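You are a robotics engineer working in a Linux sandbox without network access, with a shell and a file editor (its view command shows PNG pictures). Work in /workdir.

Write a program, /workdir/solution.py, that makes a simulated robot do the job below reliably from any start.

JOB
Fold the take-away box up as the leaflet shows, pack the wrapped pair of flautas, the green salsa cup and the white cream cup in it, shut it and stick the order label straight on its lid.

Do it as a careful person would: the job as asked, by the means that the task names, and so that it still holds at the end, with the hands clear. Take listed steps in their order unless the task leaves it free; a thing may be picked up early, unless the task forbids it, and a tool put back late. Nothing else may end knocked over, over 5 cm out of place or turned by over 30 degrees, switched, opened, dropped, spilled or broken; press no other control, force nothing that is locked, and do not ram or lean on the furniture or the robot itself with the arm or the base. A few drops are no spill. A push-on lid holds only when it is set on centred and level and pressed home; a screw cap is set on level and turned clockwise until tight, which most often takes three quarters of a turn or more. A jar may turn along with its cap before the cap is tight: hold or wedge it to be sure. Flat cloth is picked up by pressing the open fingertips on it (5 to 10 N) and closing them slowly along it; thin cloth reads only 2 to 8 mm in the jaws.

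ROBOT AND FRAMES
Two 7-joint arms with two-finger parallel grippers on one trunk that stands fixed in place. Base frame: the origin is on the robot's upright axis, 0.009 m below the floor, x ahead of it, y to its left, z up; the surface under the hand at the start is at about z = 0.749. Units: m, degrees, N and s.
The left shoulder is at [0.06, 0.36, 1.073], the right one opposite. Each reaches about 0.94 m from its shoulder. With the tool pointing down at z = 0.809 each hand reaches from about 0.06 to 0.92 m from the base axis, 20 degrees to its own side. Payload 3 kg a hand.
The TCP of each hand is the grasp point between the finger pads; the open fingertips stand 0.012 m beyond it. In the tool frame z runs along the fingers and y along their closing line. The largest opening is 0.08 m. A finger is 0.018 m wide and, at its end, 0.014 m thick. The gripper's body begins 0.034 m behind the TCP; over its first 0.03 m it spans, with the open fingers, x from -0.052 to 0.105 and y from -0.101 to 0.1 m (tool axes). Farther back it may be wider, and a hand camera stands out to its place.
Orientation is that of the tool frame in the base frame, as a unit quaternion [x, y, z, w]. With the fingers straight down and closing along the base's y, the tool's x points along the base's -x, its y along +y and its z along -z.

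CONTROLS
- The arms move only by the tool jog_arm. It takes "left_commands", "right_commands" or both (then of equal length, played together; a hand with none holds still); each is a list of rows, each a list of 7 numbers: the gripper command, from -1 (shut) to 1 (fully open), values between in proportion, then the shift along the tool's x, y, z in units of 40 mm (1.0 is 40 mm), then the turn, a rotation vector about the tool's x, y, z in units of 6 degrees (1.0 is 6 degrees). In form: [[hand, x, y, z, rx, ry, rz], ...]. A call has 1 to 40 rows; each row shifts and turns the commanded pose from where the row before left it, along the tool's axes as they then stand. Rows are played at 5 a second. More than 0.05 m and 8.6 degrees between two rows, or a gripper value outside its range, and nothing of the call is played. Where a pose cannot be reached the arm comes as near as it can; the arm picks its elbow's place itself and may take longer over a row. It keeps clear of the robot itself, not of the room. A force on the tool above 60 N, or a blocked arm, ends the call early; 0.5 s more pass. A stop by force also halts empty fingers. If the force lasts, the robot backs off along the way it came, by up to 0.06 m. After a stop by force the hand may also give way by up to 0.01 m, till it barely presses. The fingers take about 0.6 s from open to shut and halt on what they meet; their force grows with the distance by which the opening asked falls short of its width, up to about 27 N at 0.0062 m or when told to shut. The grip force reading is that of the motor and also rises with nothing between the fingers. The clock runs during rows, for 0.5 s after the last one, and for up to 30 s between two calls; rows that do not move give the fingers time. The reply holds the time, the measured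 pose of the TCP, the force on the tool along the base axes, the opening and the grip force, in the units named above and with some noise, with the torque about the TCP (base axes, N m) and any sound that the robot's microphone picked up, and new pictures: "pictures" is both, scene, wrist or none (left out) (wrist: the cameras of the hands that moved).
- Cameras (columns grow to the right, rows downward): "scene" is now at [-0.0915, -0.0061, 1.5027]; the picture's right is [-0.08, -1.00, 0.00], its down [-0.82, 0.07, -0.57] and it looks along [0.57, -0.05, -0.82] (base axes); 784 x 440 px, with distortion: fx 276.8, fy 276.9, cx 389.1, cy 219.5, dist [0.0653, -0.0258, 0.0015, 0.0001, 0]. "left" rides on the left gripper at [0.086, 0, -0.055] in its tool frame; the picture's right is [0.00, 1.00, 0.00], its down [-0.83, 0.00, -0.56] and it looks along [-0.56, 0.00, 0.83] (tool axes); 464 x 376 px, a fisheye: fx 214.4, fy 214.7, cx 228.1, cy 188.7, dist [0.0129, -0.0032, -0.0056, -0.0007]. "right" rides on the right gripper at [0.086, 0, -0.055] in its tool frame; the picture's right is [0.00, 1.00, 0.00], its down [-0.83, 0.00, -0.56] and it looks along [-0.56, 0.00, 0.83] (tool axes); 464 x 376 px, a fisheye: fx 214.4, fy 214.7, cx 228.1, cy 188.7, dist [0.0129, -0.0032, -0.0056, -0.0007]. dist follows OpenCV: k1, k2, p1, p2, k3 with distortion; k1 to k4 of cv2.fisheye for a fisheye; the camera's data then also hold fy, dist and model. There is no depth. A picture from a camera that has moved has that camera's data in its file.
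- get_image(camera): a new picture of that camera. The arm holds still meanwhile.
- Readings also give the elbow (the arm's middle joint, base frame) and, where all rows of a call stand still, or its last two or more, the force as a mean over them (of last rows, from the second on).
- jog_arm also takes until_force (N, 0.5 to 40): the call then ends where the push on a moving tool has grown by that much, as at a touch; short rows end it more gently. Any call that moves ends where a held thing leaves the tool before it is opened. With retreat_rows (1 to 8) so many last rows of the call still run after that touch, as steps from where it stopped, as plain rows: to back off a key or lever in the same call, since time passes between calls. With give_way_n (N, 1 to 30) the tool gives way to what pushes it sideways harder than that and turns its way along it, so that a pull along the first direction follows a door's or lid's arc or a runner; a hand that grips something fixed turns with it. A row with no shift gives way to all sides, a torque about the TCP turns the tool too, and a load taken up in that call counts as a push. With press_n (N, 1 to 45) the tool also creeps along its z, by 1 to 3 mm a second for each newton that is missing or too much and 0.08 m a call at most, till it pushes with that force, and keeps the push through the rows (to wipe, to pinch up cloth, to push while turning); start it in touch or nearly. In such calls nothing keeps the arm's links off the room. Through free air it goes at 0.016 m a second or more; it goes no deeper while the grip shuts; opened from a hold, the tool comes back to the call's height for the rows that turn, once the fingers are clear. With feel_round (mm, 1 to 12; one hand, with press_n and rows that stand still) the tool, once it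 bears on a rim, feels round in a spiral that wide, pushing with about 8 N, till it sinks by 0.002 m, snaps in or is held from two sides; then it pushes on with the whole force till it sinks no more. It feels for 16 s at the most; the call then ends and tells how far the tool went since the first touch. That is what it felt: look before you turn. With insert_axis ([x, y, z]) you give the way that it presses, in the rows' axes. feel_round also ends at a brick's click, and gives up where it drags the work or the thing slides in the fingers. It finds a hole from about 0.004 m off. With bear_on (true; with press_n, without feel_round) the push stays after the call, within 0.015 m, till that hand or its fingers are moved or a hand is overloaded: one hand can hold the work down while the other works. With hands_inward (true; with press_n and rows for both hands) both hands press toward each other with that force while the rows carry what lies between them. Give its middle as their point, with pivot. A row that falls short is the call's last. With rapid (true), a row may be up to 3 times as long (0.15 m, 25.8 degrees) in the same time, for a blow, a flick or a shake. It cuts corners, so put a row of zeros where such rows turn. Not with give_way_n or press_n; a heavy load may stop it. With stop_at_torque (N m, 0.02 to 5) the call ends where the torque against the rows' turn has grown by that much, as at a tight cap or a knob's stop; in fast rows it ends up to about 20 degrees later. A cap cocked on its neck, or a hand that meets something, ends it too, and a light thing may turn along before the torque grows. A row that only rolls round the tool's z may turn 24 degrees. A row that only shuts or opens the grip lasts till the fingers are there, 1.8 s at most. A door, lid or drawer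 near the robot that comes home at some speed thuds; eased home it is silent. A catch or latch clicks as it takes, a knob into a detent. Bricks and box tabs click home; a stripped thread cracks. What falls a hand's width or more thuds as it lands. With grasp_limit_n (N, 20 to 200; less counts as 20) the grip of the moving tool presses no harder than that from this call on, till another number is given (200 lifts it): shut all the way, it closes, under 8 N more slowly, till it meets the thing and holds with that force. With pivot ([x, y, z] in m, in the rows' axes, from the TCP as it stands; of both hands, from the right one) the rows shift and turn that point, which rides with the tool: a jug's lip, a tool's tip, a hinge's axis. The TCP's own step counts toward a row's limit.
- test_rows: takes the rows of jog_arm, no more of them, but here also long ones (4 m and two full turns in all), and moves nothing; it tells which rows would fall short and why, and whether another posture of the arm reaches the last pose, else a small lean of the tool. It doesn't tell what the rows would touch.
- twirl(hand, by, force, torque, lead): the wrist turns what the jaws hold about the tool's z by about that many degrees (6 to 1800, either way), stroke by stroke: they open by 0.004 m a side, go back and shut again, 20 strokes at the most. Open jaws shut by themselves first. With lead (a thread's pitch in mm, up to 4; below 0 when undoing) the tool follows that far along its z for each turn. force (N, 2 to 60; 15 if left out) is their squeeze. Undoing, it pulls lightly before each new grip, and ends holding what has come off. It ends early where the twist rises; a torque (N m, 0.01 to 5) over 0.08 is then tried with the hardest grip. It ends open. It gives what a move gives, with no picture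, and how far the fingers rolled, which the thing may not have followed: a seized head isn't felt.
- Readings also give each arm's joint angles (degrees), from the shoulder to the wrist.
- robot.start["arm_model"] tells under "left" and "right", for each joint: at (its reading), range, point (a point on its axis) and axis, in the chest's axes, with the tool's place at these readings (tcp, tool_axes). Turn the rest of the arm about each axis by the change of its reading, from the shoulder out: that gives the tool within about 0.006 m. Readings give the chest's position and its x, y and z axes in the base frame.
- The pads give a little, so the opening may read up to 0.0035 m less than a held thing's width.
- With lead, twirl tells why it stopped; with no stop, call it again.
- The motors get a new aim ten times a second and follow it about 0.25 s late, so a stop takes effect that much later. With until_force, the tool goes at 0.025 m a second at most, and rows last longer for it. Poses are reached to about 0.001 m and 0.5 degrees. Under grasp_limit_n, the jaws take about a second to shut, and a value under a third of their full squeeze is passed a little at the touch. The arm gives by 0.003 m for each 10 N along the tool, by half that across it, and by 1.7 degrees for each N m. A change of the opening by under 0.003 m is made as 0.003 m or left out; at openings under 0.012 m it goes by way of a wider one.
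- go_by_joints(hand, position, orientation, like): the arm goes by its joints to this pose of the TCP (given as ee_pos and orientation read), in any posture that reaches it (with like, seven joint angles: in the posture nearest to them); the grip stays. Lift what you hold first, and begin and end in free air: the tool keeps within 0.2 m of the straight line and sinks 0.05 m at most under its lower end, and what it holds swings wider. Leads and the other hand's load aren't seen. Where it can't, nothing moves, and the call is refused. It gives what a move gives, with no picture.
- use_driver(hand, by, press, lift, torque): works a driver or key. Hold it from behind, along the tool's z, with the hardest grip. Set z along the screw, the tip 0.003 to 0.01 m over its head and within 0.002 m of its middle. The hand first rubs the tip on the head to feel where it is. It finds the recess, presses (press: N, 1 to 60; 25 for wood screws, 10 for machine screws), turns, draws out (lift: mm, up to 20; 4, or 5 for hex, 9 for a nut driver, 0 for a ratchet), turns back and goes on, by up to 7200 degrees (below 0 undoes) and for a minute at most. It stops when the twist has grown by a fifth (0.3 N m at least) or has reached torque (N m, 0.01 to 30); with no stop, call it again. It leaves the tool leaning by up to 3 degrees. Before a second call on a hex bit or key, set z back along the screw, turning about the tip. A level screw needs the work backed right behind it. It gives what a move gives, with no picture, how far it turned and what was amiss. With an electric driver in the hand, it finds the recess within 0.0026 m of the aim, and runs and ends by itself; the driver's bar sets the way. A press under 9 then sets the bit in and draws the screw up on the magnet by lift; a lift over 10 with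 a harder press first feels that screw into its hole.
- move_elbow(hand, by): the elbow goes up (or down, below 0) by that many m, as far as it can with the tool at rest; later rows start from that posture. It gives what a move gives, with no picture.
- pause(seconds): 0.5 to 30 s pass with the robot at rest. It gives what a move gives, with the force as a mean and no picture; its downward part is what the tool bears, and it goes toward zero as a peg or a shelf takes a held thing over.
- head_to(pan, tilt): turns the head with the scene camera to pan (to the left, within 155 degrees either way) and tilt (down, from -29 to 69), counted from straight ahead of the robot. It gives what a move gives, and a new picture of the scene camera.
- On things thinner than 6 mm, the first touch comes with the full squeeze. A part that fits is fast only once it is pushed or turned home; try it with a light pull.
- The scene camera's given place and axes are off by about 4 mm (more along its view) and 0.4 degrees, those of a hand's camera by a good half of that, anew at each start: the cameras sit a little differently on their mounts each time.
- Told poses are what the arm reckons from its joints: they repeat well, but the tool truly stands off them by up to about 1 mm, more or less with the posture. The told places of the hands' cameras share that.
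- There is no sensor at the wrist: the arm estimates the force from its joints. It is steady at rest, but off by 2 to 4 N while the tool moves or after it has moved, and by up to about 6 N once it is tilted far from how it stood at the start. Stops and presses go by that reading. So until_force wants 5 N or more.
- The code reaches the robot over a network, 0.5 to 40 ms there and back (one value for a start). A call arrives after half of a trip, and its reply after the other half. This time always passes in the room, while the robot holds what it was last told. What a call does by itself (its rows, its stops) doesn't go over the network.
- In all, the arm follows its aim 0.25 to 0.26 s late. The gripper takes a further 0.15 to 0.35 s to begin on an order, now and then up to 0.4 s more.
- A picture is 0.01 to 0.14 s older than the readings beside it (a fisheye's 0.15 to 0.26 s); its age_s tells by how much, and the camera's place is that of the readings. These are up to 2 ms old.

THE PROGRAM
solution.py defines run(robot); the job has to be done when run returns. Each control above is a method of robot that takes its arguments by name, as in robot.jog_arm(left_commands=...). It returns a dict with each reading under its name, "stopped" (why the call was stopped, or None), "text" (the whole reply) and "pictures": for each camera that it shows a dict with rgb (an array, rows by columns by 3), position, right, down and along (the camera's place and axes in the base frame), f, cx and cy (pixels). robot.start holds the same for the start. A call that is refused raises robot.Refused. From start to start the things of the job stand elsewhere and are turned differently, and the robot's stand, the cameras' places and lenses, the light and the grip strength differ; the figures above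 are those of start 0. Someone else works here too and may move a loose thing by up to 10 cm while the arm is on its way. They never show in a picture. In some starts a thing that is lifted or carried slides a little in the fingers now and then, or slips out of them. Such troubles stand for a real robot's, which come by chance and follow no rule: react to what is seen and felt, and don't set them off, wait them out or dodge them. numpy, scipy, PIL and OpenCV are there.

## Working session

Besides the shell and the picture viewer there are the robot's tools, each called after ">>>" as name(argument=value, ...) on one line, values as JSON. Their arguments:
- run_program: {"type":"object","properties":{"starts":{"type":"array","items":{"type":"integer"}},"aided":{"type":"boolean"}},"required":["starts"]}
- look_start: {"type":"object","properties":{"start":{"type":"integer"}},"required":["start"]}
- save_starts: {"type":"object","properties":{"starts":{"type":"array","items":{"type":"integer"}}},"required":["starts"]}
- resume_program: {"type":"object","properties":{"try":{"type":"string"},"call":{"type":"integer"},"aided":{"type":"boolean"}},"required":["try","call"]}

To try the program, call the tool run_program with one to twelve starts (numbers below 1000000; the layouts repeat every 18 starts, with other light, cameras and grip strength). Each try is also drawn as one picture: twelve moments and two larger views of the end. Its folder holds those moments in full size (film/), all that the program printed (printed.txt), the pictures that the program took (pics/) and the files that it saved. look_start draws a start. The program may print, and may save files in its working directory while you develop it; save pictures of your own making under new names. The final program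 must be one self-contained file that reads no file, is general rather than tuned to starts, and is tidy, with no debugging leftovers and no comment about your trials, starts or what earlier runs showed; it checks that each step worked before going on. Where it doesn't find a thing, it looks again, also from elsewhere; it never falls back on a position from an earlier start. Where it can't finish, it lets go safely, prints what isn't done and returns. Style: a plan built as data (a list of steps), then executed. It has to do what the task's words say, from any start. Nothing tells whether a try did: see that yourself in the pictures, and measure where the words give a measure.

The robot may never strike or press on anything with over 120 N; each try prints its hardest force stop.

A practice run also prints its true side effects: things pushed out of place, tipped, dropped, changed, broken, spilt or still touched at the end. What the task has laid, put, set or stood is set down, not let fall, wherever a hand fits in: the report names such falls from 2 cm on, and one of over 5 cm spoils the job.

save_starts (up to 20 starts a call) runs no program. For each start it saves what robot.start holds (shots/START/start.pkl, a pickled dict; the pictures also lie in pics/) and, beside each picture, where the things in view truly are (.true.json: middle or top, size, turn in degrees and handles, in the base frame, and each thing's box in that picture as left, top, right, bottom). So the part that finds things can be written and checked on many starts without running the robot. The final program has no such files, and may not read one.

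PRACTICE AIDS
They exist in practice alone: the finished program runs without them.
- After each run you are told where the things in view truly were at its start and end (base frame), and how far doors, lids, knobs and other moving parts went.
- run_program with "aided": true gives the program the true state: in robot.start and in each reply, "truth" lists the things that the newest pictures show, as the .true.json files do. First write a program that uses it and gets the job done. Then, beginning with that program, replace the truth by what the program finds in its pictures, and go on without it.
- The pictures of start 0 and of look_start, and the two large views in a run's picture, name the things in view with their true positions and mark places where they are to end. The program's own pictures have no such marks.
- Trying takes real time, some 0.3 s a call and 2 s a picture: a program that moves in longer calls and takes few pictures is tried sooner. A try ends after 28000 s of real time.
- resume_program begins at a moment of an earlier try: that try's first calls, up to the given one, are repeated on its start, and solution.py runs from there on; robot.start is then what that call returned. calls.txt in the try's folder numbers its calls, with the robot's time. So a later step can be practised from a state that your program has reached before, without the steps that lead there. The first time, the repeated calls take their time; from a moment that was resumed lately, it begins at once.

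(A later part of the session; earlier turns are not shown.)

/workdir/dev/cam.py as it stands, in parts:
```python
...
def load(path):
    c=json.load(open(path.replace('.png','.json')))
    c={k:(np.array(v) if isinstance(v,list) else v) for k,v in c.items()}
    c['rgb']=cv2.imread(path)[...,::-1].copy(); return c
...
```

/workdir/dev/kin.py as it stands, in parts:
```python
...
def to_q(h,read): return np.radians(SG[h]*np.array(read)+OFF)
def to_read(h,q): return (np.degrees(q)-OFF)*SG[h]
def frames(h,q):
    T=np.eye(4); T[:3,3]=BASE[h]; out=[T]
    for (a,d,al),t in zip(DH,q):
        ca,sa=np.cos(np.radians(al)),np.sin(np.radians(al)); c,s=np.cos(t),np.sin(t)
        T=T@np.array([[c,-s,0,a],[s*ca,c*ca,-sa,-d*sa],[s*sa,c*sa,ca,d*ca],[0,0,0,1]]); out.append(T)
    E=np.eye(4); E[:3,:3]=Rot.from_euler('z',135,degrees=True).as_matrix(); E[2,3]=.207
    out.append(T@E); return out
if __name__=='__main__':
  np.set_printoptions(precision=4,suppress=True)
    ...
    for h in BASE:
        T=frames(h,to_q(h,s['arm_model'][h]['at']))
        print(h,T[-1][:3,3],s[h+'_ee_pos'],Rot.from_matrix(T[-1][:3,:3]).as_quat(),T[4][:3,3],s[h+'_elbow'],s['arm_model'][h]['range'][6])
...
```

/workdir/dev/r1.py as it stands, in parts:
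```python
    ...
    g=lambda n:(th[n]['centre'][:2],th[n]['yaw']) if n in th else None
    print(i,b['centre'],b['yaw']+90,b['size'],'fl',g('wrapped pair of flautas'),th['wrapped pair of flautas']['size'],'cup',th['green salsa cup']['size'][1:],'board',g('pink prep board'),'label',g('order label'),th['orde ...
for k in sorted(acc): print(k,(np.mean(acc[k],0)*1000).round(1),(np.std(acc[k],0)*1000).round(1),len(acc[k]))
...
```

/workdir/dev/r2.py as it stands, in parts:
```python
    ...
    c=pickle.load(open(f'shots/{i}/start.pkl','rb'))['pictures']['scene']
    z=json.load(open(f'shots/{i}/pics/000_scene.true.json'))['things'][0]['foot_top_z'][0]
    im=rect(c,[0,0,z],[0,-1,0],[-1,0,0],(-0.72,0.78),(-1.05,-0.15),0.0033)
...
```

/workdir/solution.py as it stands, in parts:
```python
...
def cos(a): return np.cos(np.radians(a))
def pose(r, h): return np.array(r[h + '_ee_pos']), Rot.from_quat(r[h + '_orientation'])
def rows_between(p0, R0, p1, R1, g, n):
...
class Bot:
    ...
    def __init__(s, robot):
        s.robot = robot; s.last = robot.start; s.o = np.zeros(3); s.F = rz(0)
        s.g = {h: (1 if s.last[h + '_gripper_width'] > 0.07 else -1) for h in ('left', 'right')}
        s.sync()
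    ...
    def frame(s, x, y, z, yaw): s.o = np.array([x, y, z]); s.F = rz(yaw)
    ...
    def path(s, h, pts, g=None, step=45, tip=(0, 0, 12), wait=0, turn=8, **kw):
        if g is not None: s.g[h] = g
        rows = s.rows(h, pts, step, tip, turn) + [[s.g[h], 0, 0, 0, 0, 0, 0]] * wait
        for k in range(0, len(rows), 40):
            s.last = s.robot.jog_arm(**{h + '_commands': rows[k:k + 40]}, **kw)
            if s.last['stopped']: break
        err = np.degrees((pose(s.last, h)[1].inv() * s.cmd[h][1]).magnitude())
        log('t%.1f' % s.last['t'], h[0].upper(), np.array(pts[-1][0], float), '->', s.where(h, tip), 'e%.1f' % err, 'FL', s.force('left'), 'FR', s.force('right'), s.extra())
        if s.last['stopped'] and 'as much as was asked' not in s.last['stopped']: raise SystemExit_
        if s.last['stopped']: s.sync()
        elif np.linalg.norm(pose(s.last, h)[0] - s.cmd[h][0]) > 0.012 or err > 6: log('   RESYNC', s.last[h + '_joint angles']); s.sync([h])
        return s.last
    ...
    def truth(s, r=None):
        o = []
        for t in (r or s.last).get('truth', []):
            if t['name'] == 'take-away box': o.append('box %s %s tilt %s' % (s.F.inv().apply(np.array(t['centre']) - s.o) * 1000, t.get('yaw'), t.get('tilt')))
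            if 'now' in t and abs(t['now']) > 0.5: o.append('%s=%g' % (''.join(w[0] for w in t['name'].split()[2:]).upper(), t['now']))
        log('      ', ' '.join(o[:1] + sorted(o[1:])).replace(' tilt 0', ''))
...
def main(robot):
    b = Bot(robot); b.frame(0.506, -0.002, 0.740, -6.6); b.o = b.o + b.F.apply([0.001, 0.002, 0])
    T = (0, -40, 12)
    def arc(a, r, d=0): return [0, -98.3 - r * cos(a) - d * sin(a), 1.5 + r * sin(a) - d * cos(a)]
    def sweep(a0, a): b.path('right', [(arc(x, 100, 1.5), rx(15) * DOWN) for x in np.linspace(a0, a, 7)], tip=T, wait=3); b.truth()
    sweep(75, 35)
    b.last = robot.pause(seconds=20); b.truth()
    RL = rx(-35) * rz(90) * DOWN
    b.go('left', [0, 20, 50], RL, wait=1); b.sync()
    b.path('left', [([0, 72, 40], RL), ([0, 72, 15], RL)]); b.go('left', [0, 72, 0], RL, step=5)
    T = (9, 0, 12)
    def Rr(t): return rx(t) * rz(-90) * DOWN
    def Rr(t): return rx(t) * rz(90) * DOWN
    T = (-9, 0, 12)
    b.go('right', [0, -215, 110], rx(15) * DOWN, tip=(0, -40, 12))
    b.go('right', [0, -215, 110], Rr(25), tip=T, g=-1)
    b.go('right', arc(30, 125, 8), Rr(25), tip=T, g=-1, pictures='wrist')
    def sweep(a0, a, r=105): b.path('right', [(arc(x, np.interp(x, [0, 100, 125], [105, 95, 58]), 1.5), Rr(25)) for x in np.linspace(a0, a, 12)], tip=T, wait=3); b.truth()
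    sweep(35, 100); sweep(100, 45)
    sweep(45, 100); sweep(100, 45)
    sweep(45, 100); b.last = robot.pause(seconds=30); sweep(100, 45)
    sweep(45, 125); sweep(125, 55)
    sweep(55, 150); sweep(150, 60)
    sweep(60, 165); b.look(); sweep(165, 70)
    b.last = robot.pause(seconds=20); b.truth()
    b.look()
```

View /workdir/tmp/m.png

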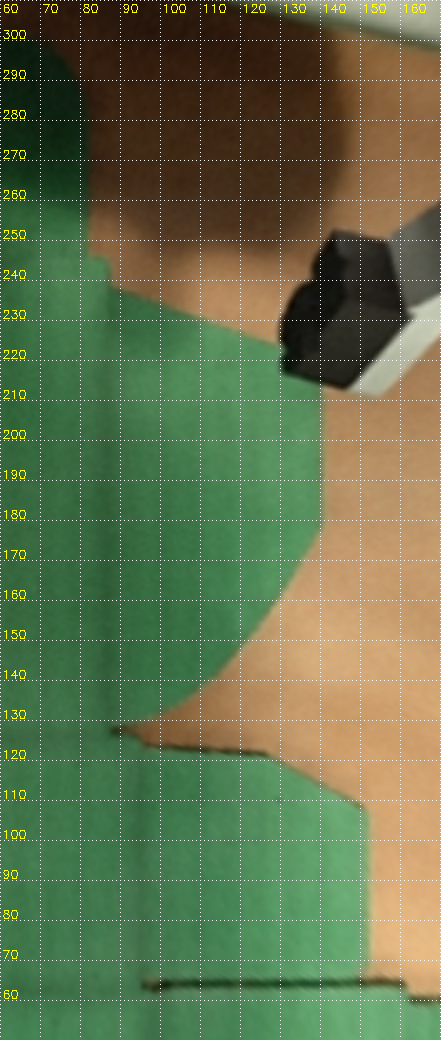

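```bash
cd /workdir; mkdir -p src; python - <<'E'
import pickle
s=pickle.load(open('shots/14/start.pkl','rb')); print([k for k in s]); print(s['arm_model']['left']['range'], s['arm_model']['right']['range'])
E
cat > src/a_head.py <<'E'
"""Folds the take-away box, packs it, shuts it and labels it.

Lengths are in mm and angles in degrees. The box frame has its origin on the table
under the middle of the box's floor, u (x) toward the lid, v (y) to the left, z up.
"""
import cv2
import numpy as np
from scipy import ndimage, optimize
from scipy.spatial.transform import Rotation

E
cat > src/b_motion.py <<'E'

# ---------------------------------------------------------------- poses and motion

LEFT, RIGHT = 1, -1
NAME = {LEFT: 'left', RIGHT: 'right'}
TIP = 12.0
DOWN = np.diag([-1.0, 1.0, -1.0])
MIRROR = np.diag([1.0, -1.0, 1.0])


class Trouble(Exception):
    """A step did not go as planned."""


def sin(angle):
    return np.sin(np.radians(angle))


def cos(angle):
    return np.cos(np.radians(angle))


def wrap(angle, period=360.0):
    return (angle + period / 2) % period - period / 2


def rx(a):
    return np.array([[1, 0, 0], [0, cos(a), -sin(a)], [0, sin(a), cos(a)]])


def ry(a):
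    return np.array([[cos(a), 0, sin(a)], [0, 1, 0], [-sin(a), 0, cos(a)]])


def rz(a):
    return np.array([[cos(a), -sin(a), 0], [sin(a), cos(a), 0], [0, 0, 1]])


def turn_between(a, b):
    """The rotation vector, in a's axes, that turns a into b."""
    return Rotation.from_matrix(a.T @ b).as_rotvec(degrees=True)


class Aim:
    """A place for a point of the hand, with the hand's attitude and opening.

    The attitude is the turn from the upright hand that has its camera toward -x.
    The point is given in tool axes from the middle between the fingertips.
    """

    def __init__(self, place, attitude, opening=0.0, point=(0, 0, 0)):
        self.place = np.array(place, float)
        self.attitude = attitude
        self.opening = opening
        self.point = np.array(point, float)

    @property
    def axes(self):
        return self.attitude @ DOWN

    def at(self, point):
        return self.place + self.axes @ (np.array(point, float) - self.point)

    def but(self, shift=(0, 0, 0), back=0.0, opening=None):
        """The same aim, shifted, drawn back along the fingers or opened otherwise."""
        return Aim(self.place + shift - back * self.axes[:, 2], self.attitude,
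                   self.opening if opening is None else opening, self.point)

    def on(self, side):
        """This aim, written for the right side, on the given side."""
        if side == RIGHT:
            return self
        return Aim(MIRROR @ self.place, MIRROR @ self.attitude @ MIRROR, self.opening, MIRROR @ self.point)


class Frame:
    """An upright frame on the table."""

    def __init__(self, x, y, z, yaw):
        self.origin = np.array([x, y, z], float)
        self.yaw = float(yaw)

    def to_base(self, points):
        return np.asarray(points, float) @ rz(self.yaw).T + self.origin

    def from_base(self, points):
        return (np.asarray(points, float) - self.origin) @ rz(self.yaw)

    def aim(self, aim):
        return Aim(self.to_base(aim.place), rz(self.yaw) @ aim.attitude, aim.opening, aim.point)


BASE = Frame(0, 0, 0, 0)


def lean_and_yaw(attitude, side):
    """Splits an attitude into a lean and a yaw within the wrist's range on that side."""
    up = attitude[:, 2]
    axis = np.array([-up[1], up[0], 0.0])
    lean = axis * np.arctan2(np.hypot(*up[:2]), up[2]) / max(np.hypot(*up[:2]), 1e-9)
    rest = Rotation.from_rotvec(-lean).as_matrix() @ attitude
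    return lean, wrap(np.degrees(np.arctan2(rest[1, 0], rest[0, 0])) + 45 * side) - 45 * side


class Arms:
    """Turns lists of aims into rows, and keeps the commanded poses and the last readings."""

    def __init__(self, robot):
        self.robot = robot
        self.reading = robot.start
        self.aim = {side: self.measured(side, 80.0 if self.width(side) > 40 else 0.0) for side in NAME}

    def measured(self, side, opening=None):
        axes = Rotation.from_quat(self.reading[NAME[side] + '_orientation']).as_matrix()
        place = 1000 * np.array(self.reading[NAME[side] + '_ee_pos']) + TIP * axes[:, 2]
        return Aim(place, axes @ DOWN, self.aim[side].opening if opening is None else opening)

    def width(self, side):
        return 1000 * self.reading[NAME[side] + '_gripper_width']

    def force(self, side):
        return np.array(self.reading.get(NAME[side] + '_mean force', self.reading[NAME[side] + '_force']))

    @staticmethod
    def rows(side, start, end, count):
        (lean0, yaw0), (lean1, yaw1) = lean_and_yaw(start.attitude, side), lean_and_yaw(end.attitude, side)
        origin, last, rows = start.at(end.point), start, []
        for share in np.arange(1, count + 1) / count:
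            lean = Rotation.from_rotvec(lean0 + share * (lean1 - lean0)).as_matrix()
            aim = Aim(origin + share * (end.place - origin), lean @ rz(yaw0 + share * (yaw1 - yaw0)), point=end.point)
            shift = (aim.at((0, 0, -TIP)) - last.at((0, 0, -TIP))) @ last.axes
            rows.append([end.opening / 40 - 1, *(shift / 40), *(turn_between(last.axes, aim.axes) / 6)])
            last = aim
        return np.array(rows)

    def row_count(self, side, start, end, speed):
        count = max(1, int(np.ceil(np.linalg.norm(end.place - start.at(end.point)) / (speed / 5))))
        while True:
            rows = self.rows(side, start, end, count)
            if np.linalg.norm(rows[:, 1:4], axis=1).max() < 1.2 and np.linalg.norm(rows[:, 4:], axis=1).max() < 1.4:
                return count
            count += 1

    def move(self, paths, frame=BASE, speed=240.0, wait=0, **options):
        """Leads the hands, in step, through their lists of aims. Tells whether a touch ended it."""
        paths = {side: [self.aim[side]] + [frame.aim(aim) for aim in path] for side, path in paths.items()}
        rows = {side: [] for side in paths}
        for i in range(max(map(len, paths.values())) - 1):
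            legs = {side: (path[min(i, len(path) - 1)], path[min(i + 1, len(path) - 1)]) for side, path in paths.items()}
            count = max(self.row_count(side, *leg, speed) for side, leg in legs.items())
            for side, leg in legs.items():
                rows[side] += self.rows(side, *leg, count).tolist()
        for side, path in paths.items():
            rows[side] += [[path[-1].opening / 40 - 1] + [0.0] * 6] * wait
            self.aim[side] = path[-1]
        for first in range(0, len(rows[side]), 40):
            commands = {NAME[side] + '_commands': rows[side][first:first + 40] for side in rows}
            self.reading = self.robot.jog_arm(**commands, **options)
            if self.reading['stopped']:
                self.aim = {side: self.measured(side) for side in NAME}
                if 'until_force' in options and 'as much as was asked' in self.reading['stopped']:
                    return True
                raise Trouble(self.reading['stopped'])
        return False

E
cat > src/c_box.py <<'E'

# ---------------------------------------------------------------- the box's cut

CARD = 2.6
HALF_DEPTH, HALF_WIDTH, WALL = 61.5, 98.3, 63.0


def cut_pattern():
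    """The panels of the flat blank: name -> (parent, point on the crease, crease axis, outline)."""
    def both_sides(half):
        return half + [(u, -v) for u, v in reversed(half)]

    def both_ends(half):
        return half + [(-u, v) for u, v in reversed(half)]

    panels = {
        'floor': (None, None, None, both_sides([(-61.5, 98.3), (61.5, 98.3)])),
        'front': ('floor', (-61.5, 0), (0, 1), both_sides([(-114.5, 3), (-118, 8), (-124.5, 10), (-124.5, 95), (-61.5, 95)])),
        'back': ('floor', (61.5, 0), (0, -1), both_sides([(61.5, 95), (124.5, 95)])),
        'lid': ('back', (124.5, 0), (0, -1), both_sides([(124.5, 87), (244, 87)])),
        'tuck': ('lid', (244, 0), (0, -1), both_sides([(244, 81), (284, 81), (294, 76), (300, 65)])),
    }
    ear = [(63.5, 95), (63.5, 150), (105, 150), (119, 127), (121, 95)]
    wing = [(127.5, 87), (131, 100), (137, 110), (147, 120), (160, 130), (177, 140), (218, 140), (237, 87)]
    for side, name in NAME.items():
        for panel, parent, crease, outline in (
                ('front ear', 'front', 95, [(-u, v) for u, v in ear]),
                ('back ear', 'back', 95, ear),
                ('wing', 'lid', 87, wing),
                ('outer', 'floor', 98.3, both_ends([(61.5, 98.3), (61.5, 161.3)])),
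                ('top', name + ' outer', 161.3, both_ends([(58, 161.3), (58, 168)])),
                ('inner', name + ' top', 168, both_ends([(58, 168), (55.5, 227.5)]))):
            panels[f'{name} {panel}'] = (parent, (0, side * crease), (side, 0), [(u, side * v) for u, v in outline])
    return panels


PANELS = cut_pattern()


def folded(angles):
    """The panels' outlines in the box frame, with the creases bent by these angles."""
    placed, outlines = {}, {}
    for name, (parent, crease, axis, outline) in PANELS.items():
        turn, shift = np.eye(3), np.array([0, 0, CARD / 2])
        if parent:
            bend = ry(axis[1] * angles.get(name, 0)) if axis[1] else rx(axis[0] * angles.get(name, 0))
            turn, shift = placed[parent]
            turn, shift = turn @ bend, shift + turn @ (np.eye(3) - bend) @ (*crease, 0)
        placed[name] = turn, shift
        outlines[name] = np.array(outline, float) @ turn[:, :2].T + shift
    return outlines

E
cat > dev/devtail.py <<'E'

# ---- dev only
np.set_printoptions(precision=1, suppress=True, linewidth=200)
LOG = open('log.txt', 'w')
def log(*a): print(*a, file=LOG, flush=True)
def short(n): return ''.join(w[0] for w in n.split()[2:]).upper()
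class Dev(Arms):
    def setup(s, x, y, z, yaw): s.F = Frame(x, y, z, yaw); s.T = {}; return s
    def mv(s, paths, **kw):
        try: r = s.move(paths, s.F, **kw)
        finally:
            known = ('t:', 'left_', 'right_', 'chest', 'head', 'left joints', 'right joints')
            ex = ' | '.join(l[:170] for l in s.reading['text'].split('\n') if l and not l.startswith(known)).replace('the force on the tool changed by as much as was asked; the commanded pose now lies on the row', 'TOUCH')
            o = []
            for h, p in paths.items():
                if not p: continue
                a = s.F.aim(p[-1]); m = s.measured(h)
                o.append('%s %s d%s e%.1f w%.1f F%s' % (NAME[h][0].upper(), p[-1].place, s.F.from_base(m.at(a.point)) - p[-1].place, np.linalg.norm(turn_between(m.axes, a.axes)), s.width(h), s.force(h) @ rz(s.F.yaw)))
                print(h, list(m.place), Rotation.from_matrix(m.axes).as_quat().tolist(), list(s.reading[NAME[h] + '_joint angles']), file=open('joints.txt', 'a'))
            log('t%.0f' % s.reading['t'], ' ; '.join(o), ex)
        return r
    def L(s, *p, **kw): return s.mv({LEFT: list(p)}, **kw)
    def R(s, *p, **kw): return s.mv({RIGHT: list(p)}, **kw)
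    def H(s, h, *p, **kw): return s.mv({h: list(p)}, **kw)
    def here(s, h, point=(0, 0, 0)): return s.F.from_base(s.measured(h).at(point))
    def state(s, **a):
        if hasattr(s.robot, 'fake'): s.robot.state(s.F, {k.replace('_', ' '): v for k, v in a.items()})
    def look(s, *cams):
        T = {}
        for c in cams or ('scene',):
            for t in s.robot.get_image(camera=c).get('truth', []): T[t['name']] = t
        s.T = T; o = []
        for t in T.values():
            if 'now' in t and abs(t['now']) > 0.5: o.append('%s=%g' % (short(t['name']), t['now']))
        b = T.get('take-away box')
        log('     ', 'box %s y%.0f t%s' % (s.F.from_base(1000 * np.array(b['centre'])), wrap(b['yaw'] + 90 - s.F.yaw, 180), b['tilt']) if b else '', ' '.join(sorted(o)))
        return T
    def ang(s, n):
        for t in s.T.values():
            if 'now' in t and short(t['name']) == n: return t['now']
def run(robot):
    try: main(robot)
    except Trouble as e: log('TROUBLE', e)

E
cat > dev/fake.py <<'E'
"""Offline dry run: kinematics, clearances and a sketch. usage: fake.py START [program]"""
import sys, pickle, json, glob, os, numpy as np, cv2
sys.path.insert(0,'/workdir/dev')
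from kin import frames,to_q,to_read
from scipy.spatial import cKDTree, ConvexHull
from scipy.spatial.transform import Rotation as Rot
def hull_pts(v,d=7):
    v=np.array(v,float); H=ConvexHull(v); out=[]
    for s in H.simplices:
        a,b,c=v[s]; n=int(max(np.linalg.norm(b-a),np.linalg.norm(c-a),np.linalg.norm(c-b))/d)+1
        i,j=np.meshgrid(np.arange(n+1),np.arange(n+1)); m=i+j<=n
        out.append(a+np.outer(i[m]/n,b-a)+np.outer(j[m]/n,c-a))
    p=np.vstack([v]+out); _,k=np.unique(np.round(p/(d*.7)),axis=0,return_index=True); return np.vstack([v,p[k]])
def slab(*lv): return [(x,y,-up) for up,x0,x1,y0,y1 in lv for x in (x0,x1) for y in (y0,y1)]
def cyl(r,u0,u1): return [(r*np.cos(a),r*np.sin(a),-u) for a in np.arange(16)*np.pi/8 for u in (u0,u1)]
BLOCK_Y=float(os.environ.get('BY',35))
PARTS={'body':hull_pts(slab((46,-15,15,-98,98),(62,-21,21,-102,102),(100,-28,28,-98,98),(112,-28,28,-85,85))),
 'block':hull_pts(slab((50,-52,-28,-BLOCK_Y,BLOCK_Y),(95,-52,-28,-BLOCK_Y,BLOCK_Y))),
 'cam':hull_pts(slab((57,80,100,-15,15),(75,70,110,-15,15),(95,80,100,-15,15))),
 'stalk':hull_pts(slab((76,70,80,-10,10),(90,70,80,-10,10),(98,25,30,-10,10),(112,25,30,-10,10))),
 'wrist':hull_pts(cyl(44,112,200),10)}
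FINGER=hull_pts(slab((0,-9,9,0,13.5),(37,-10,10,0,25),(50,-10,10,0,25)),3)
def hand_parts(w):
    return dict(PARTS,fA=FINGER+[0,w/2,0],fB=FINGER*[1,-1,1]-[0,w/2,0])
def capsules(h,T):
    P=lambda k,*p:T[k][:3,:3]@np.array(p,float)+1000*T[k][:3,3]
    pr=(0,-60,-120) if h=='right' else (60,0,-120)
    return {'up':(P(3,0,0,-316),P(3,0,0,-70),62),'elb':(P(4,0,0,-60),P(4,0,0,60),60),'fore':(P(5,0,0,-340),P(5,0,0,-210),58),
      'fore2':(P(5,0,60,-200),P(5,0,90,-30),36),'w5':(P(5,0,0,0),P(5,0,82,0),48),'w7':(P(7,0,0,-42),P(7,0,0,60),46),'knob':(P(8,0,0,-120),P(8,*pr),28)}
def cap_pts(c):
    return {k:(a+np.linspace(0,1,12)[:,None]*(b-a),r) for k,(a,b,r) in c.items()}
class Fake:
    fake=True
    class Refused(Exception): pass
    def __init__(s,n,prog=None):
        s.start=pickle.load(open(f'/workdir/shots/{n%18}/start.pkl','rb')); s.prog=prog
        s.q={h:to_q(h,s.start[h+'_joint angles']) for h in ('left','right')}; s.home={h:s.q[h].copy() for h in s.q}
        s.lim={h:np.sort(np.stack([to_q(h,np.array(s.start['arm_model'][h]['range'])[:,k]) for k in (0,1)]),0) for h in s.q}
        s.cmd={h:(np.array(s.start[h+'_ee_pos']),Rot.from_quat(s.start[h+'_orientation']).as_matrix()) for h in s.q}
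        s.w={h:80. for h in s.q}; s.t=0; s.box=None; s.ang={}; s.snaps=[]; s.n=0; s.quiet=False; s.worst={}
        th={}
        for f in glob.glob(f'/workdir/shots/{n%18}/pics/*.true.json'):
            for t in json.load(open(f))['things']: th[t['name']]=t
        s.th=th; s.start['truth']=list(th.values()); s.z=1000*th['take-away box']['foot_top_z'][0]
        def blk(c,yaw,size,z0,z1):
            v=np.array([(a*size[0]/2,b*size[1]/2,z) for a in (-1,1) for b in (-1,1) for z in (z0,z1)])
            return hull_pts(v)@Rot.from_euler('z',yaw,degrees=True).as_matrix().T+[c[0],c[1],s.z]
        l=th['order label']; a=np.radians(l['yaw']+90)
        s.obs={'feeder':blk(1000*np.array(l['centre'][:2])+28*np.array([np.cos(a),np.sin(a)]),l['yaw'],(120,120),0,75)}
        s.obs['food']=np.vstack([blk(1000*np.array(th[k]['centre']),th[k]['yaw'],1000*np.array(th[k]['size']),8,34) for k in ('wrapped pair of flautas','green salsa cup','white cream cup')])
        s.tree={k:cKDTree(v) for k,v in s.obs.items()}
    def ik(s,h,p,R):
        q=s.q[h].copy(); lo,hi=s.lim[h]+np.radians([[2],[-2]])
        for it in range(40):
            T=frames(h,q); e=np.r_[p-T[8][:3,3],.3*Rot.from_matrix(R@T[8][:3,:3].T).as_rotvec()]
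            if it>1 and np.linalg.norm(e)<2e-5: break
            J=np.array([np.r_[np.cross(T[i][:3,2],T[8][:3,3]-T[i][:3,3]),.3*T[i][:3,2]] for i in range(1,8)]).T
            W=np.diag(np.clip(np.minimum(q-lo,hi-q)/.3,.02,1))
            Ji=W@J.T@np.linalg.inv(J@W@J.T+1e-5*np.eye(6))
            q=np.clip(q+Ji@e+(np.eye(7)-Ji@J)@((s.home[h]-q)*[1,1,1,1,.3,.3,.1])*(.05 if it==0 else 0),lo,hi)
        s.q[h]=q; return np.linalg.norm(e)*1000
    def geo(s,h):
        T=frames(h,s.q[h]); R=T[8][:3,:3]; p=1000*T[8][:3,3]+12*R[:,2]
        g={k:(v@R.T+p,0) for k,v in hand_parts(s.w[h]).items()}; g.update(cap_pts(capsules(h,T))); return g
    def clear(s,m):
        G={h:s.geo(h) for h in s.q}
        def upd(k,d,what):
            if k not in m or d<m[k][0]: m[k]=(d,what)
        Rt={k:(cKDTree(p),r,p.mean(0),np.linalg.norm(p-p.mean(0),axis=1).max()) for k,(p,r) in G['right'].items()}
        for k,(p,r) in G['left'].items():
            c=p.mean(0); rad=np.linalg.norm(p-c,axis=1).max()
            for k2,(t,r2,c2,rad2) in Rt.items():
                if np.linalg.norm(c-c2)-rad-rad2-r-r2<60: upd('arms',t.query(p,distance_upper_bound=200)[0].min()-r-r2,k+'/'+k2)
        for h in G:
            for k,(p,r) in G[h].items():
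                if k[0]!='f' or k[1]=='o': upd('table',p[:,2].min()-r-s.z,h[0]+k)
                if p[:,2].min()-r-s.z<110:
                    for o,t in s.tree.items(): upd(o,t.query(p,distance_upper_bound=100)[0].min()-r,h[0]+k)
            d=np.degrees(np.minimum(s.q[h]-s.lim[h][0],s.lim[h][1]-s.q[h])); upd('joint',d.min(),h[0]+str(d.argmin()+1))
    def jog_arm(s,left_commands=None,right_commands=None,**kw):
        C={h:c for h,c in (('left',left_commands),('right',right_commands)) if c}; m={}; s.n+=1; err=0
        for i in range(len(list(C.values())[0])):
            for h,c in C.items():
                r=np.array(c[i]); p,R=s.cmd[h]; assert np.linalg.norm(r[1:4])<=1.25 and abs(r[0])<=1
                s.cmd[h]=(p+R@r[1:4]*.04,R@Rot.from_rotvec(np.radians(6*r[4:])).as_matrix()); s.w[h]=40*(r[0]+1)
                err=max(err,s.ik(h,*s.cmd[h]))
            s.t+=.2; s.clear(m)
        s.t+=.5; lim=dict(arms=40,table=8,feeder=20,food=15,joint=12)
        bad={k:v for k,v in m.items() if v[0]<lim[k]}
        if err>1: bad['IK']=(-err,'')
        for k,v in bad.items():
            if k not in s.worst or v[0]<s.worst[k][0]: s.worst[k]=(round(v[0]),v[1],s.n)
        return s.reply(' '.join('%s:%.0f(%s)'%(k,*v) for k,v in bad.items()))
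    def reply(s,text=''):
        r={'t':s.t,'stopped':None,'text':text,'pictures':{}}
        for h in s.q:
            r.update({h+'_ee_pos':s.cmd[h][0],h+'_orientation':Rot.from_matrix(s.cmd[h][1]).as_quat(),h+'_force':[0,0,0],h+'_gripper_width':s.w[h]/1000,h+'_joint angles':to_read(h,s.q[h]).round()})
        return r
    def get_image(s,camera): return s.reply()
    def pause(s,seconds): s.t+=seconds; return s.reply()
    def state(s,F,ang):
        s.ang.update(ang); out={k:F.to_base(v) for k,v in s.prog['folded'](s.ang).items()}; G={h:s.geo(h) for h in s.q}; o=[]
        for k,v in out.items():
            n=np.cross(v[1]-v[0],v[-1]-v[0]); n/=np.linalg.norm(n); t=cKDTree(hull_pts(np.vstack([v+n*1.3,v-n*1.3]),4))
            for h in G:
                for p,(pts,r) in G[h].items():
                    d=t.query(pts,distance_upper_bound=100)[0].min()-r
                    if d<(3 if p in('fA','fB') else 9): o.append('%s%s-%s:%.0f'%(h[0],p,k,d))
        s.prog['log']('   #%d near'%len(s.snaps),', '.join(o)); s.snaps.append((F,out,G))
    def draw(s,idx,path='/workdir/tmp/m.png'):
        rows=[]
        for i in idx:
            F,out,G=s.snaps[i]; row=[]
            for ax,ay,oy in (((0,-1,0),(0,0,-1),400),((1,0,0),(0,0,-1),400),((0,-1,0),(-1,0,0),280)):
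                sc=.7; im=np.full((int(440*sc),int(640*sc),3),255,np.uint8)
                pr=lambda P:((F.from_base(P)@np.array([ax,ay]).T+[320,oy])*sc).round().astype(np.int32)
                def poly(P,col,r=0,a=.25):
                    q=pr(P)
                    if r: q=np.vstack([q+(sc*r*np.array([np.cos(t),np.sin(t)])).astype(np.int32) for t in np.arange(16)*np.pi/8])
                    q=cv2.convexHull(q); l=im.copy(); cv2.fillPoly(l,[q],col); cv2.addWeighted(l,a,im,1-a,0,im); cv2.polylines(im,[q],True,col,1,cv2.LINE_AA)
                for v in s.obs.values(): poly(v,(90,90,90))
                for h,col in (('left',(200,60,0)),('right',(0,0,220))):
                    for p,r in G[h].values(): poly(p,col,r,.1 if r else .2)
                for v in out.values(): poly(v,(0,140,0),0,.15)
                if ay[2]: cv2.line(im,(0,int(oy*sc)),(999,int(oy*sc)),(0,0,0))
                cv2.putText(im,str(i),(3,15),0,.5,(0,0,0)); im[:,-1]=0; row.append(im)
            rows.append(np.hstack(row))
        cv2.imwrite(path,np.vstack(rows))
if __name__=='__main__':
    os.chdir('/workdir/tmp'); prog={}; exec(open('/workdir/solution.py').read(),prog)
    f=Fake(int(sys.argv[1]),prog); prog['run'](f)
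    import re
    print(re.sub(r' d\[[^]]*\] e\S+| F\[[^]]*\]','',open('log.txt').read()))
    if len(sys.argv)>2: f.draw([int(a) for a in sys.argv[2:]])
E
cat > dev/mk.sh <<'E'
#!/bin/bash
# usage: mk.sh < experiment   (src parts + dev tail + stdin)
cd /workdir; cat src/a_head.py src/b_motion.py src/c_box.py dev/devtail.py - > solution.py
E
chmod +x dev/mk.sh
```

```text
['stopped', 'text', 't', 'left_ee_pos', 'left_orientation', 'left_force', 'left_moment', 'left_gripper_width', 'left_grasp_force', 'left_joint angles', 'left_elbow', 'right_ee_pos', 'right_orientation', 'right_force', 'right_moment', 'right_gripper_width', 'right_grasp_force', 'right_joint angles', 'right_elbow', 'chest position', 'chest axes', 'head pan, tilt', 'pictures', 'arm_model']
[[-164.0, 164.0], [-99.0, 99.0], [-164.0, 164.0], [6.0, 174.0], [-164.0, 164.0], [-33.0, 179.0], [-209.0, 119.0]] [[-164.0, 164.0], [-99.0, 99.0], [-164.0, 164.0], [6.0, 174.0], [-164.0, 164.0], [-33.0, 179.0], [-209.0, 119.0]]
```

```bash
cd /workdir; sed -i 's/+ 45 \* side) - 45 \* side/+ 80 * side) - 80 * side/' src/b_motion.py; dev/mk.sh <<'E'
def polar(r, a, v, u0=61.5): return (u0 - r * cos(a), v, 1.3 + r * sin(a))
def main(robot):
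    B = Dev(robot).setup(506, -2, 740, -6.4)
    hold = Aim((90, 25, 2.6), ry(40), 0, (-9, 0, 0))
    att = ry(-2.5) @ rz(-90); pad = (0, -40, 0); v = 25
    B.mv({RIGHT: [hold.but((0, 0, 100)), hold.but((0, 0, 8))]})
    B.R(hold.but((0, 0, -7)), speed=40)
    B.L(Aim((-135, v, 120), att, 80, pad), Aim((-132, v, 10), att, 80, pad))
    B.state()
    B.look('left', 'right')
    B.L(Aim((-130, v, -0.3), att, 80, pad), Aim((-120.5, v, -0.3), att, 80, pad), speed=25)
    e = B.here(LEFT, pad)[0]; r = 61.5 - e - 2.2
    B.L(Aim((e + 2.2, v, -0.3), att, 80, pad), speed=25)
    for a in (5, 10, 15, 20, 25, 35, 45, 55, 45, 35, 25, 20):
        B.L(Aim(polar(r, a, v), att, 80, pad), speed=80)
        if a in (15, 20, 25, 55): B.look('left'); B.state(back=a)
    B.L(Aim(polar(r + 10, 20, v), att, 80, pad), speed=40)
    B.look('left', 'right', 'scene')
E
python dev/fake.py 14 0
```

```text
t2 R [90.  25.  10.6] w0.0 
t3 R [90.  25.  -4.4] w0.0 table:6(rblock)
t6 L [-132.   25.   10.] w80.0 arms:37(body/cam) table:6(rblock)
   #0 near rfA-back:0, rfB-back:0, rblock-lid:4
       
t8 L [-120.5   25.    -0.3] w80.0 arms:30(body/cam) table:6(rblock)
t9 L [-118.3   25.    -0.3] w80.0 arms:28(body/cam) table:6(rblock)
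t9 L [-117.6   25.    17. ] w80.0 arms:25(body/cam) table:6(rblock)
t10 L [-115.6   25.    32.5] w80.0 arms:21(body/cam) table:6(rblock)
t11 L [-112.2   25.    47.8] w80.0 arms:17(body/cam) table:6(rblock)
       
   #1 near rbody-back:8, rfA-back:0, rfB-back:0, rbody-lid:7, rblock-lid:1, rbody-left wing:7
t12 L [-107.5   25.    62.8] w80.0 arms:15(body/cam) table:6(rblock)
       
   #2 near rbody-back:5, rfA-back:0, rfB-back:0, rbody-lid:1, rblock-lid:0, rbody-left back ear:8, rbody-left wing:2
t12 L [-101.5   25.    77.3] w80.0 arms:12(body/cam) table:6(rblock)
       
   #3 near rbody-back:3, rfA-back:0, rfB-back:0, rbody-lid:1, rblock-lid:1, rwrist-lid:0, rfA-lid:0, rfB-lid:0, rbody-left back ear:6, rbody-left wing:1
t13 L [-85.8  25.  104.4] w80.0 arms:14(body/cam) table:6(rblock)
t14 L [-65.6  25.  128.4] w80.0 arms:15(body/fore2) table:6(rblock)
t15 L [-41.6  25.  148.6] w80.0 arms:-16(body/fore2) table:6(rblock)
       
   #4 near rbody-back:4, rbody-lid:0, rstalk-lid:0, rwrist-lid:1, rw7-lid:-16, rknob-lid:-0, rwrist-tuck:1, rw5-tuck:-11, rw7-tuck:-15, rbody-left back ear:6, rbody-left wing:0
t16 L [-65.6  25.  128.4] w80.0 arms:-0(body/fore2) table:6(rblock)
t17 L [-85.8  25.  104.4] w80.0 arms:23(body/cam) table:6(rblock)
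t18 L [-101.5   25.    77.3] w80.0 arms:12(body/cam) table:6(rblock)
       
   #5 near rbody-back:3, rfA-back:0, rfB-back:0, rbody-lid:1, rblock-lid:1, rwrist-lid:0, rfA-lid:0, rfB-lid:0, rbody-left back ear:6, rbody-left wing:1
t18 L [-107.5   25.    62.8] w80.0 arms:15(body/cam) table:6(rblock)
       
   #6 near rbody-back:5, rfA-back:0, rfB-back:0, rbody-lid:1, rblock-lid:0, rbody-left back ear:8, rbody-left wing:2
t19 L [-116.9   25.    66.2] w80.0 arms:20(body/cam) table:6(rblock)
       
```

View /workdir/tmp/m.png

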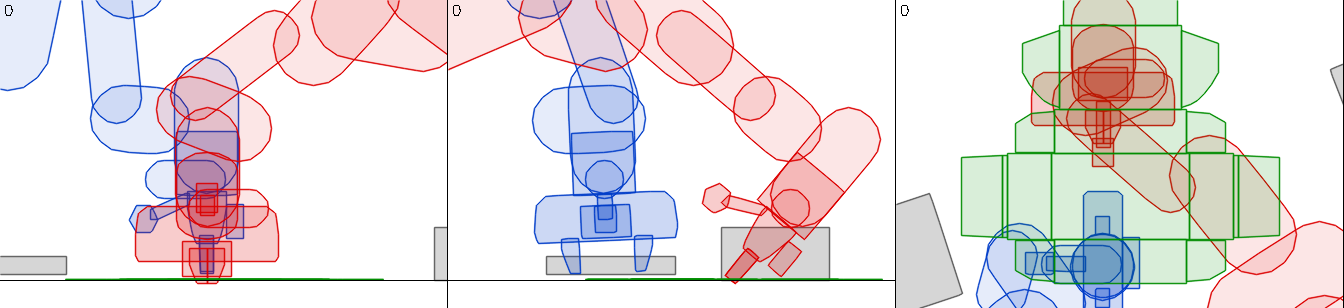

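```bash
cd /workdir; dev/mk.sh <<'E'
def polar(r, a, v, u0=-61.5): return (u0 - r * cos(a), v, 1.3 + r * sin(a))
def main(robot):
    B = Dev(robot).setup(506, -2, 740, -6.4)
    hold = Aim((42, 40, 2.6), ry(18) @ rz(-180), 80, (9, 0, 0))
    B.mv({LEFT: [hold.but((0, 0, 100)), hold.but((0, 0, 8))], RIGHT: [Aim((-100, -200, 150), rz(90), 60)]})
    B.L(hold.but((0, 0, -12)), speed=40)
    att = ry(-3) @ rz(90); pad = (0, 30, -1); v = -60
    B.R(Aim((-135, v, 60), att, 60, pad), Aim((-132, v, 10), att, 60, pad))
    B.state()
    B.look('left', 'right')
    B.R(Aim((-130, v, 0.9), att, 60, pad), Aim((-117.5, v, 0.9), att, 60, pad), speed=25)
    for a in (5, 10, 15, 20, 30, 40, 50, 40, 30, 24):
        B.R(Aim(polar(56, a, v), att, 60, pad), speed=80)
        if a in (15, 20, 30, 50): B.look('right'); B.state(front=a)
    B.R(Aim(polar(72, 24, v), att, 60, pad), speed=40)
    B.look('right')
    att = rz(0) @ rx(3); pad = (0, -40, -1)
    B.R(Aim((-135, -120, 100), rz(90), 80), Aim((100, -230, 120), att, 80), Aim((264, -92, 100), att, 80, pad), Aim((264, -90, 10), att, 80, pad))
    B.state()
E
python dev/fake.py 14 0 4 5
```

```text
t6 L [42.  40.  10.6] w80.0 ; R [-100. -200.  150.] w60.0 
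t7 L [42.  40.  -9.4] w80.0 
t8 R [-132.  -60.   10.] w60.0 arms:38(body/body)
   #0 near lfA-floor:0, lfB-floor:1, lfB-left outer:2
       
t10 R [-117.5  -60.     0.9] w60.0 arms:23(body/body)
t10 R [-117.3  -60.     6.2] w60.0 arms:23(body/body)
t11 R [-116.6  -60.    11. ] w60.0 arms:23(body/body)
t12 R [-115.6  -60.    15.8] w60.0 arms:23(body/body)
       
   #1 near lfA-floor:0, lfB-floor:1, rfA-front:0, lfB-left outer:2
t13 R [-114.1  -60.    20.5] w60.0 arms:22(body/body)
       
   #2 near lfA-floor:0, lfB-floor:1, rfA-front:0, lfB-left outer:2
t13 R [-110.   -60.    29.3] w60.0 arms:19(body/body)
       
   #3 near lfA-floor:0, lfB-floor:1, rfA-front:0, lfB-left outer:2
t14 R [-104.4  -60.    37.3] w60.0 arms:15(body/body)
t15 R [-97.5 -60.   44.2] w60.0 arms:9(body/body)
       
   #4 near lfA-floor:0, lfB-floor:1, rfA-front:1, lfB-left outer:2
t15 R [-104.4  -60.    37.3] w60.0 arms:15(body/body)
t16 R [-110.   -60.    29.3] w60.0 arms:19(body/body)
       
   #5 near lfA-floor:0, lfB-floor:1, rfA-front:0, lfB-left outer:2
t17 R [-112.7  -60.    24.1] w60.0 arms:21(body/body)
t18 R [-127.3  -60.    30.6] w60.0 arms:29(body/body)
       
t23 R [264. -90.  10.] w80.0 arms:-19(w7/w5)
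   #6 near lfA-floor:0, lfB-floor:1, lfB-left outer:2
```

View /workdir/tmp/m.png

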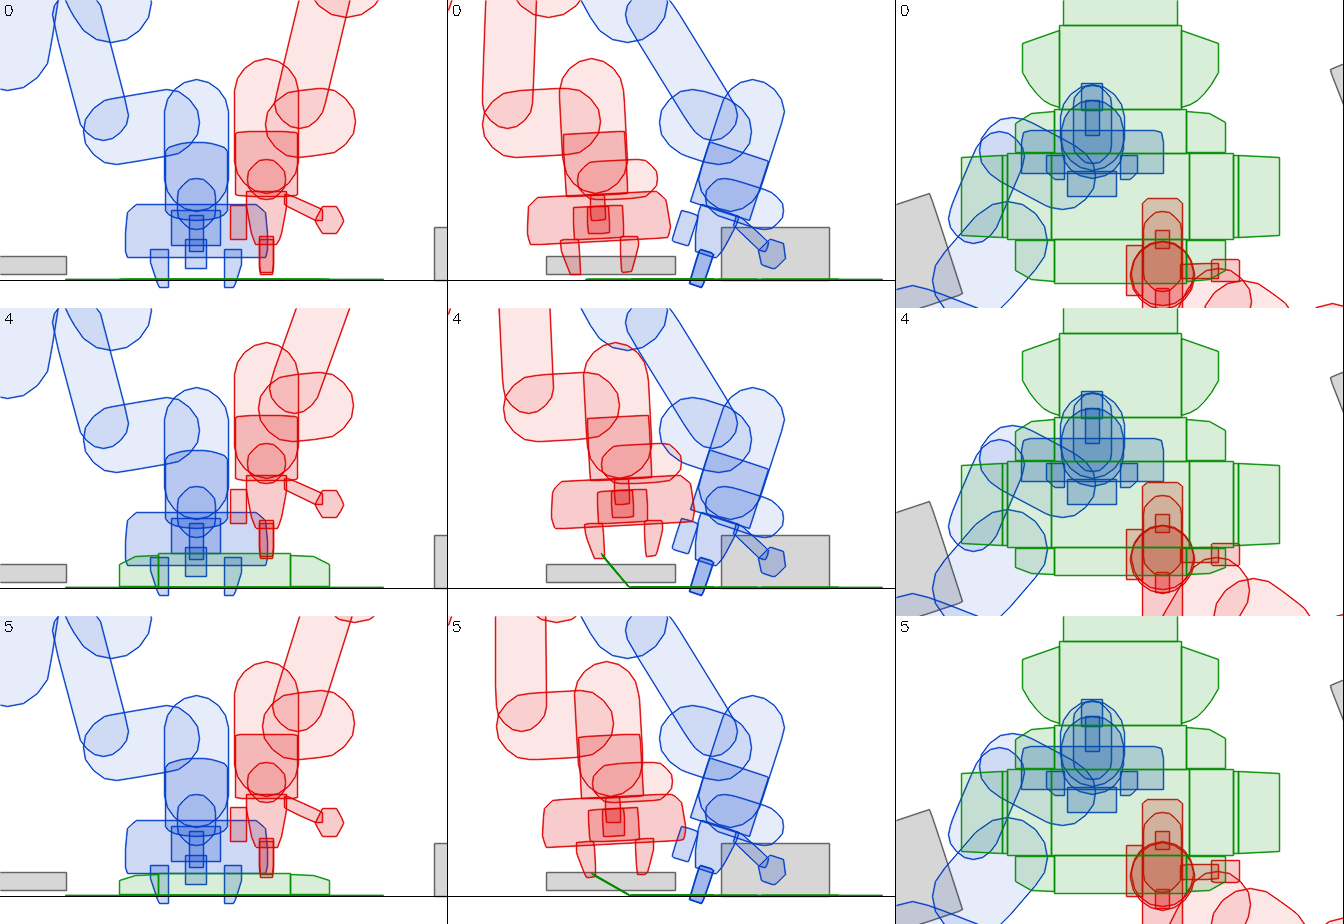

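```bash
cd /workdir; dev/mk.sh <<'E'
def polar(r, a, v, u0=-61.5): return (u0 - r * cos(a), v, 1.3 + r * sin(a))
def main(robot):
    B = Dev(robot).setup(506, -2, 740, -6.4)
    hold = Aim((40, 42, 2.6), ry(28), 80, (-9, 0, 0))
    B.mv({LEFT: [hold.but((0, 0, 100)), hold.but((0, 0, 8))], RIGHT: [Aim((-100, -200, 150), rz(90), 50)]})
    B.L(hold.but((0, 0, -12)), speed=40)
    att = lambda a: ry(-3.2 - a * .4) @ rz(90); pad = (0, 25, -1); v = -50
    B.R(Aim((-135, v, 60), att(0), 50, pad), Aim((-132, v, 10), att(0), 50, pad))
    B.state()
    B.look('left', 'right')
    B.R(Aim((-130, v, 0.9), att(0), 50, pad), Aim((-116.5, v, 0.9), att(0), 50, pad), speed=25)
    for a in (5, 10, 15, 20, 30, 40, 50, 40, 30, 24):
        B.R(Aim(polar(55, a, v), att(a), 50, pad), speed=80)
        if a in (15, 20, 30, 50): B.look('right'); B.state(front=a)
    B.R(Aim(polar(72, 24, v), att(24), 50, pad), speed=40)
    B.look('right', 'left')
    att = rx(2.5); pad = (0, -40, -1)
    B.R(Aim((-135, -120, 100), rz(90), 80), Aim((100, -230, 120), att, 80))
    hold2 = Aim((-30, 42, 2.6), ry(-10), 80, (9, 0, 0))
    B.L(hold.but((0, 0, 10)), hold2.but((0, 0, 10)), speed=100); B.L(hold2.but((0, 0, -12)), speed=40)
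    B.R(Aim((264, -92, 100), att, 80, pad), Aim((264, -90, 10), att, 80, pad))
    B.state(front=24); B.look('right')
    B.R(Aim((264, -90, .9), att, 80, pad), Aim((264, -73, .9), att, 80, pad), speed=25)
    for a in (5, 10, 20, 30, 40, 50, 70, 90):
        B.R(Aim(polar(-202.5, -a, -73, 61.5), rz(15 * sin(a)) @ att, 80, pad), speed=120); B.look('right')
        if a in (50, 90): B.state(back=a)
E
python dev/fake.py 14 | grep -E ':|near'
```

```text
   #0 near lfA-floor:1, lfB-floor:0, lfA-left outer:1
t7 R [-116.5  -50.     0.9] w50.0 arms:37(body/body)
   #1 near lfA-floor:1, lfB-floor:0, rfA-front:1, lfA-left outer:1
   #2 near lfA-floor:1, lfB-floor:0, rfA-front:0, lfA-left outer:1
   #3 near lfA-floor:1, lfB-floor:0, rfA-front:1, lfA-left outer:1
t12 R [-96.9 -50.   43.4] w50.0 arms:40(cam/block)
   #4 near lfA-floor:1, lfB-floor:0, rfA-front:0, lfA-left outer:1
   #5 near lfA-floor:1, lfB-floor:0, rfA-front:1, lfA-left outer:1
   #6 near lfA-floor:0, lfB-floor:0, lcam-front:5, lfA-left outer:0
   #7 near lfA-floor:0, lfB-floor:0, lcam-front:5, rfB-tuck:0, lfA-left outer:0
t33 R [ 61.5 -73.  203.8] w80.0 arms:30(w7/body)
   #8 near lfA-floor:0, lfB-floor:0, lcam-front:5, rfB-tuck:1, lfA-left outer:0
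```

>>> run_program(starts=[14], aided=true)

```text
start 14: the program crashed; ended at 6 s after 3 calls; force stops 0; side effects: order box is still touched; picture: runs/019_start14/film.png
truly, at the start (base frame, m): take-away box middle [0.506, -0.002, 0.741], turned -96.0 degrees; wrapped pair of flautas middle [0.502, 0.328, 0.76], turned -78.0 degrees; take-away box inside top [0.509, -0.003, 0.743], turned -96.0 degrees; green salsa cup middle [0.4, 0.346, 0.76], turned -78.0 degrees; white cream cup middle [0.415, 0.272, 0.76], turned -78.0 degrees; order label middle [0.583, -0.401, 0.815], turned -75.0 degrees; take-away box right wall top middle [0.487, -0.166, 0.741], turned to 0.0 degrees (shut 90.0, open 0.0); take-away box right outer wall middle [0.491, -0.131, 0.741], turned to 0.0 degrees (shut 90.0, open 0.0); take-away box right inner wall middle [0.483, -0.2, 0.741], turned to 0.0 degrees (shut 90.0, open 0.0); take-away box left inner wall middle [0.528, 0.196, 0.741], turned to 0.0 degrees (shut 90.0, open 0.0); pink prep board middle [0.447, 0.317, 0.743], turned -78.0 degrees; take-away box right back ear middle [0.583, -0.134, 0.741], turned to 0.0 degrees (shut 90.0, open 0.0); take-away box left wall top middle [0.524, 0.162, 0.741], turned to 0.0 degrees (shut 90.0, open 0.0); take-away box left outer wall middle [0.52, 0.127, 0.741], turned to 0.0 degrees (shut 90.0, open 0.0); take-away box right front ear middle [0.401, -0.113, 0.741], turned to -0.0 degrees (shut 90.0, open 0.0); take-away box left front ear middle [0.428, 0.13, 0.741], turned to -0.0 degrees (shut 90.0, open 0.0)
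truly, at the end (base frame, m): take-away box middle [0.507, -0.003, 0.741], turned -96.0 degrees; wrapped pair of flautas middle [0.502, 0.328, 0.76], turned -78.0 degrees; take-away box inside top [0.511, -0.003, 0.743], turned -96.0 degrees; green salsa cup middle [0.4, 0.346, 0.76], turned -78.0 degrees; white cream cup middle [0.415, 0.272, 0.76], turned -78.0 degrees; order label middle [0.583, -0.401, 0.815], turned -75.0 degrees; take-away box front wall middle [0.414, 0.008, 0.741], turned to 0.0 degrees (shut 90.0, open 0.0); take-away box back wall middle [0.599, -0.013, 0.741], turned to 0.0 degrees (shut 90.0, open 0.0); take-away box right front ear middle [0.402, -0.114, 0.741], turned to 0.0 degrees (shut 90.0, open 0.0); take-away box left outer wall middle [0.521, 0.126, 0.741], turned to 0.0 degrees (shut 90.0, open 0.0); take-away box left back ear middle [0.611, 0.109, 0.741], turned to 0.0 degrees (shut 90.0, open 0.0); take-away box left wall top middle [0.525, 0.161, 0.741], turned to -0.0 degrees (shut 90.0, open 0.0); take-away box right outer wall middle [0.492, -0.132, 0.741], turned to 0.0 degrees (shut 90.0, open 0.0); take-away box lid middle [0.69, -0.024, 0.741], turned to -0.0 degrees (shut 90.0, open 0.0); take-away box left front ear middle [0.429, 0.129, 0.741], turned to 0.0 degrees (shut 90.0, open 0.0); take-away box right wall top middle [0.488, -0.167, 0.741], turned to -0.0 degrees (shut 90.0, open 0.0)
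truly, parts that move: take-away box right wall top turns from 90 (shut) to 0 (open) degrees: 0 at the start, 0 to 0 on the way, -0 at the end; take-away box right outer wall turns from 90 (shut) to 0 (open) degrees: 0 at the start, 0 to 0 on the way, 0 at the end; take-away box right inner wall turns from 90 (shut) to 0 (open) degrees: 0 at the start, 0 to 0 on the way, 0 at the end; take-away box left inner wall turns from 90 (shut) to 0 (open) degrees: 0 at the start, 0 to 0 on the way, -0 at the end; take-away box right back ear turns from 90 (shut) to 0 (open) degrees: 0 at the start, 0 to 0 on the way, 0 at the end; take-away box left wall top turns from 90 (shut) to 0 (open) degrees: 0 at the start, 0 to 0 on the way, -0 at the end; take-away box left outer wall turns from 90 (shut) to 0 (open) degrees: 0 at the start, 0 to 0 on the way, 0 at the end; take-away box right front ear turns from 90 (shut) to 0 (open) degrees: -0 at the start, -0 to -0 on the way, 0 at the end
Traceback (most recent call last):
  File "solution.py", line 269, in run
    try: main(robot)
         ~~~~^^^^^^^
  File "solution.py", line 280, in main
    B.state()
    ~~~~~~~^^
  File "solution.py", line 254, in state
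    if hasattr(s.robot, 'fake'): s.robot.state(s.F, {k.replace('_', ' '): v for k, v in a.items()})
                                 ~~~~~~~~~~~~~^^^^^^^^^^^^^^^^^^^^^^^^^^^^^^^^^^^^^^^^^^^^^^^^^^^^^
TypeError: Robot.__getattr__.<locals>.call() takes 0 positional arguments but 2 were given
```

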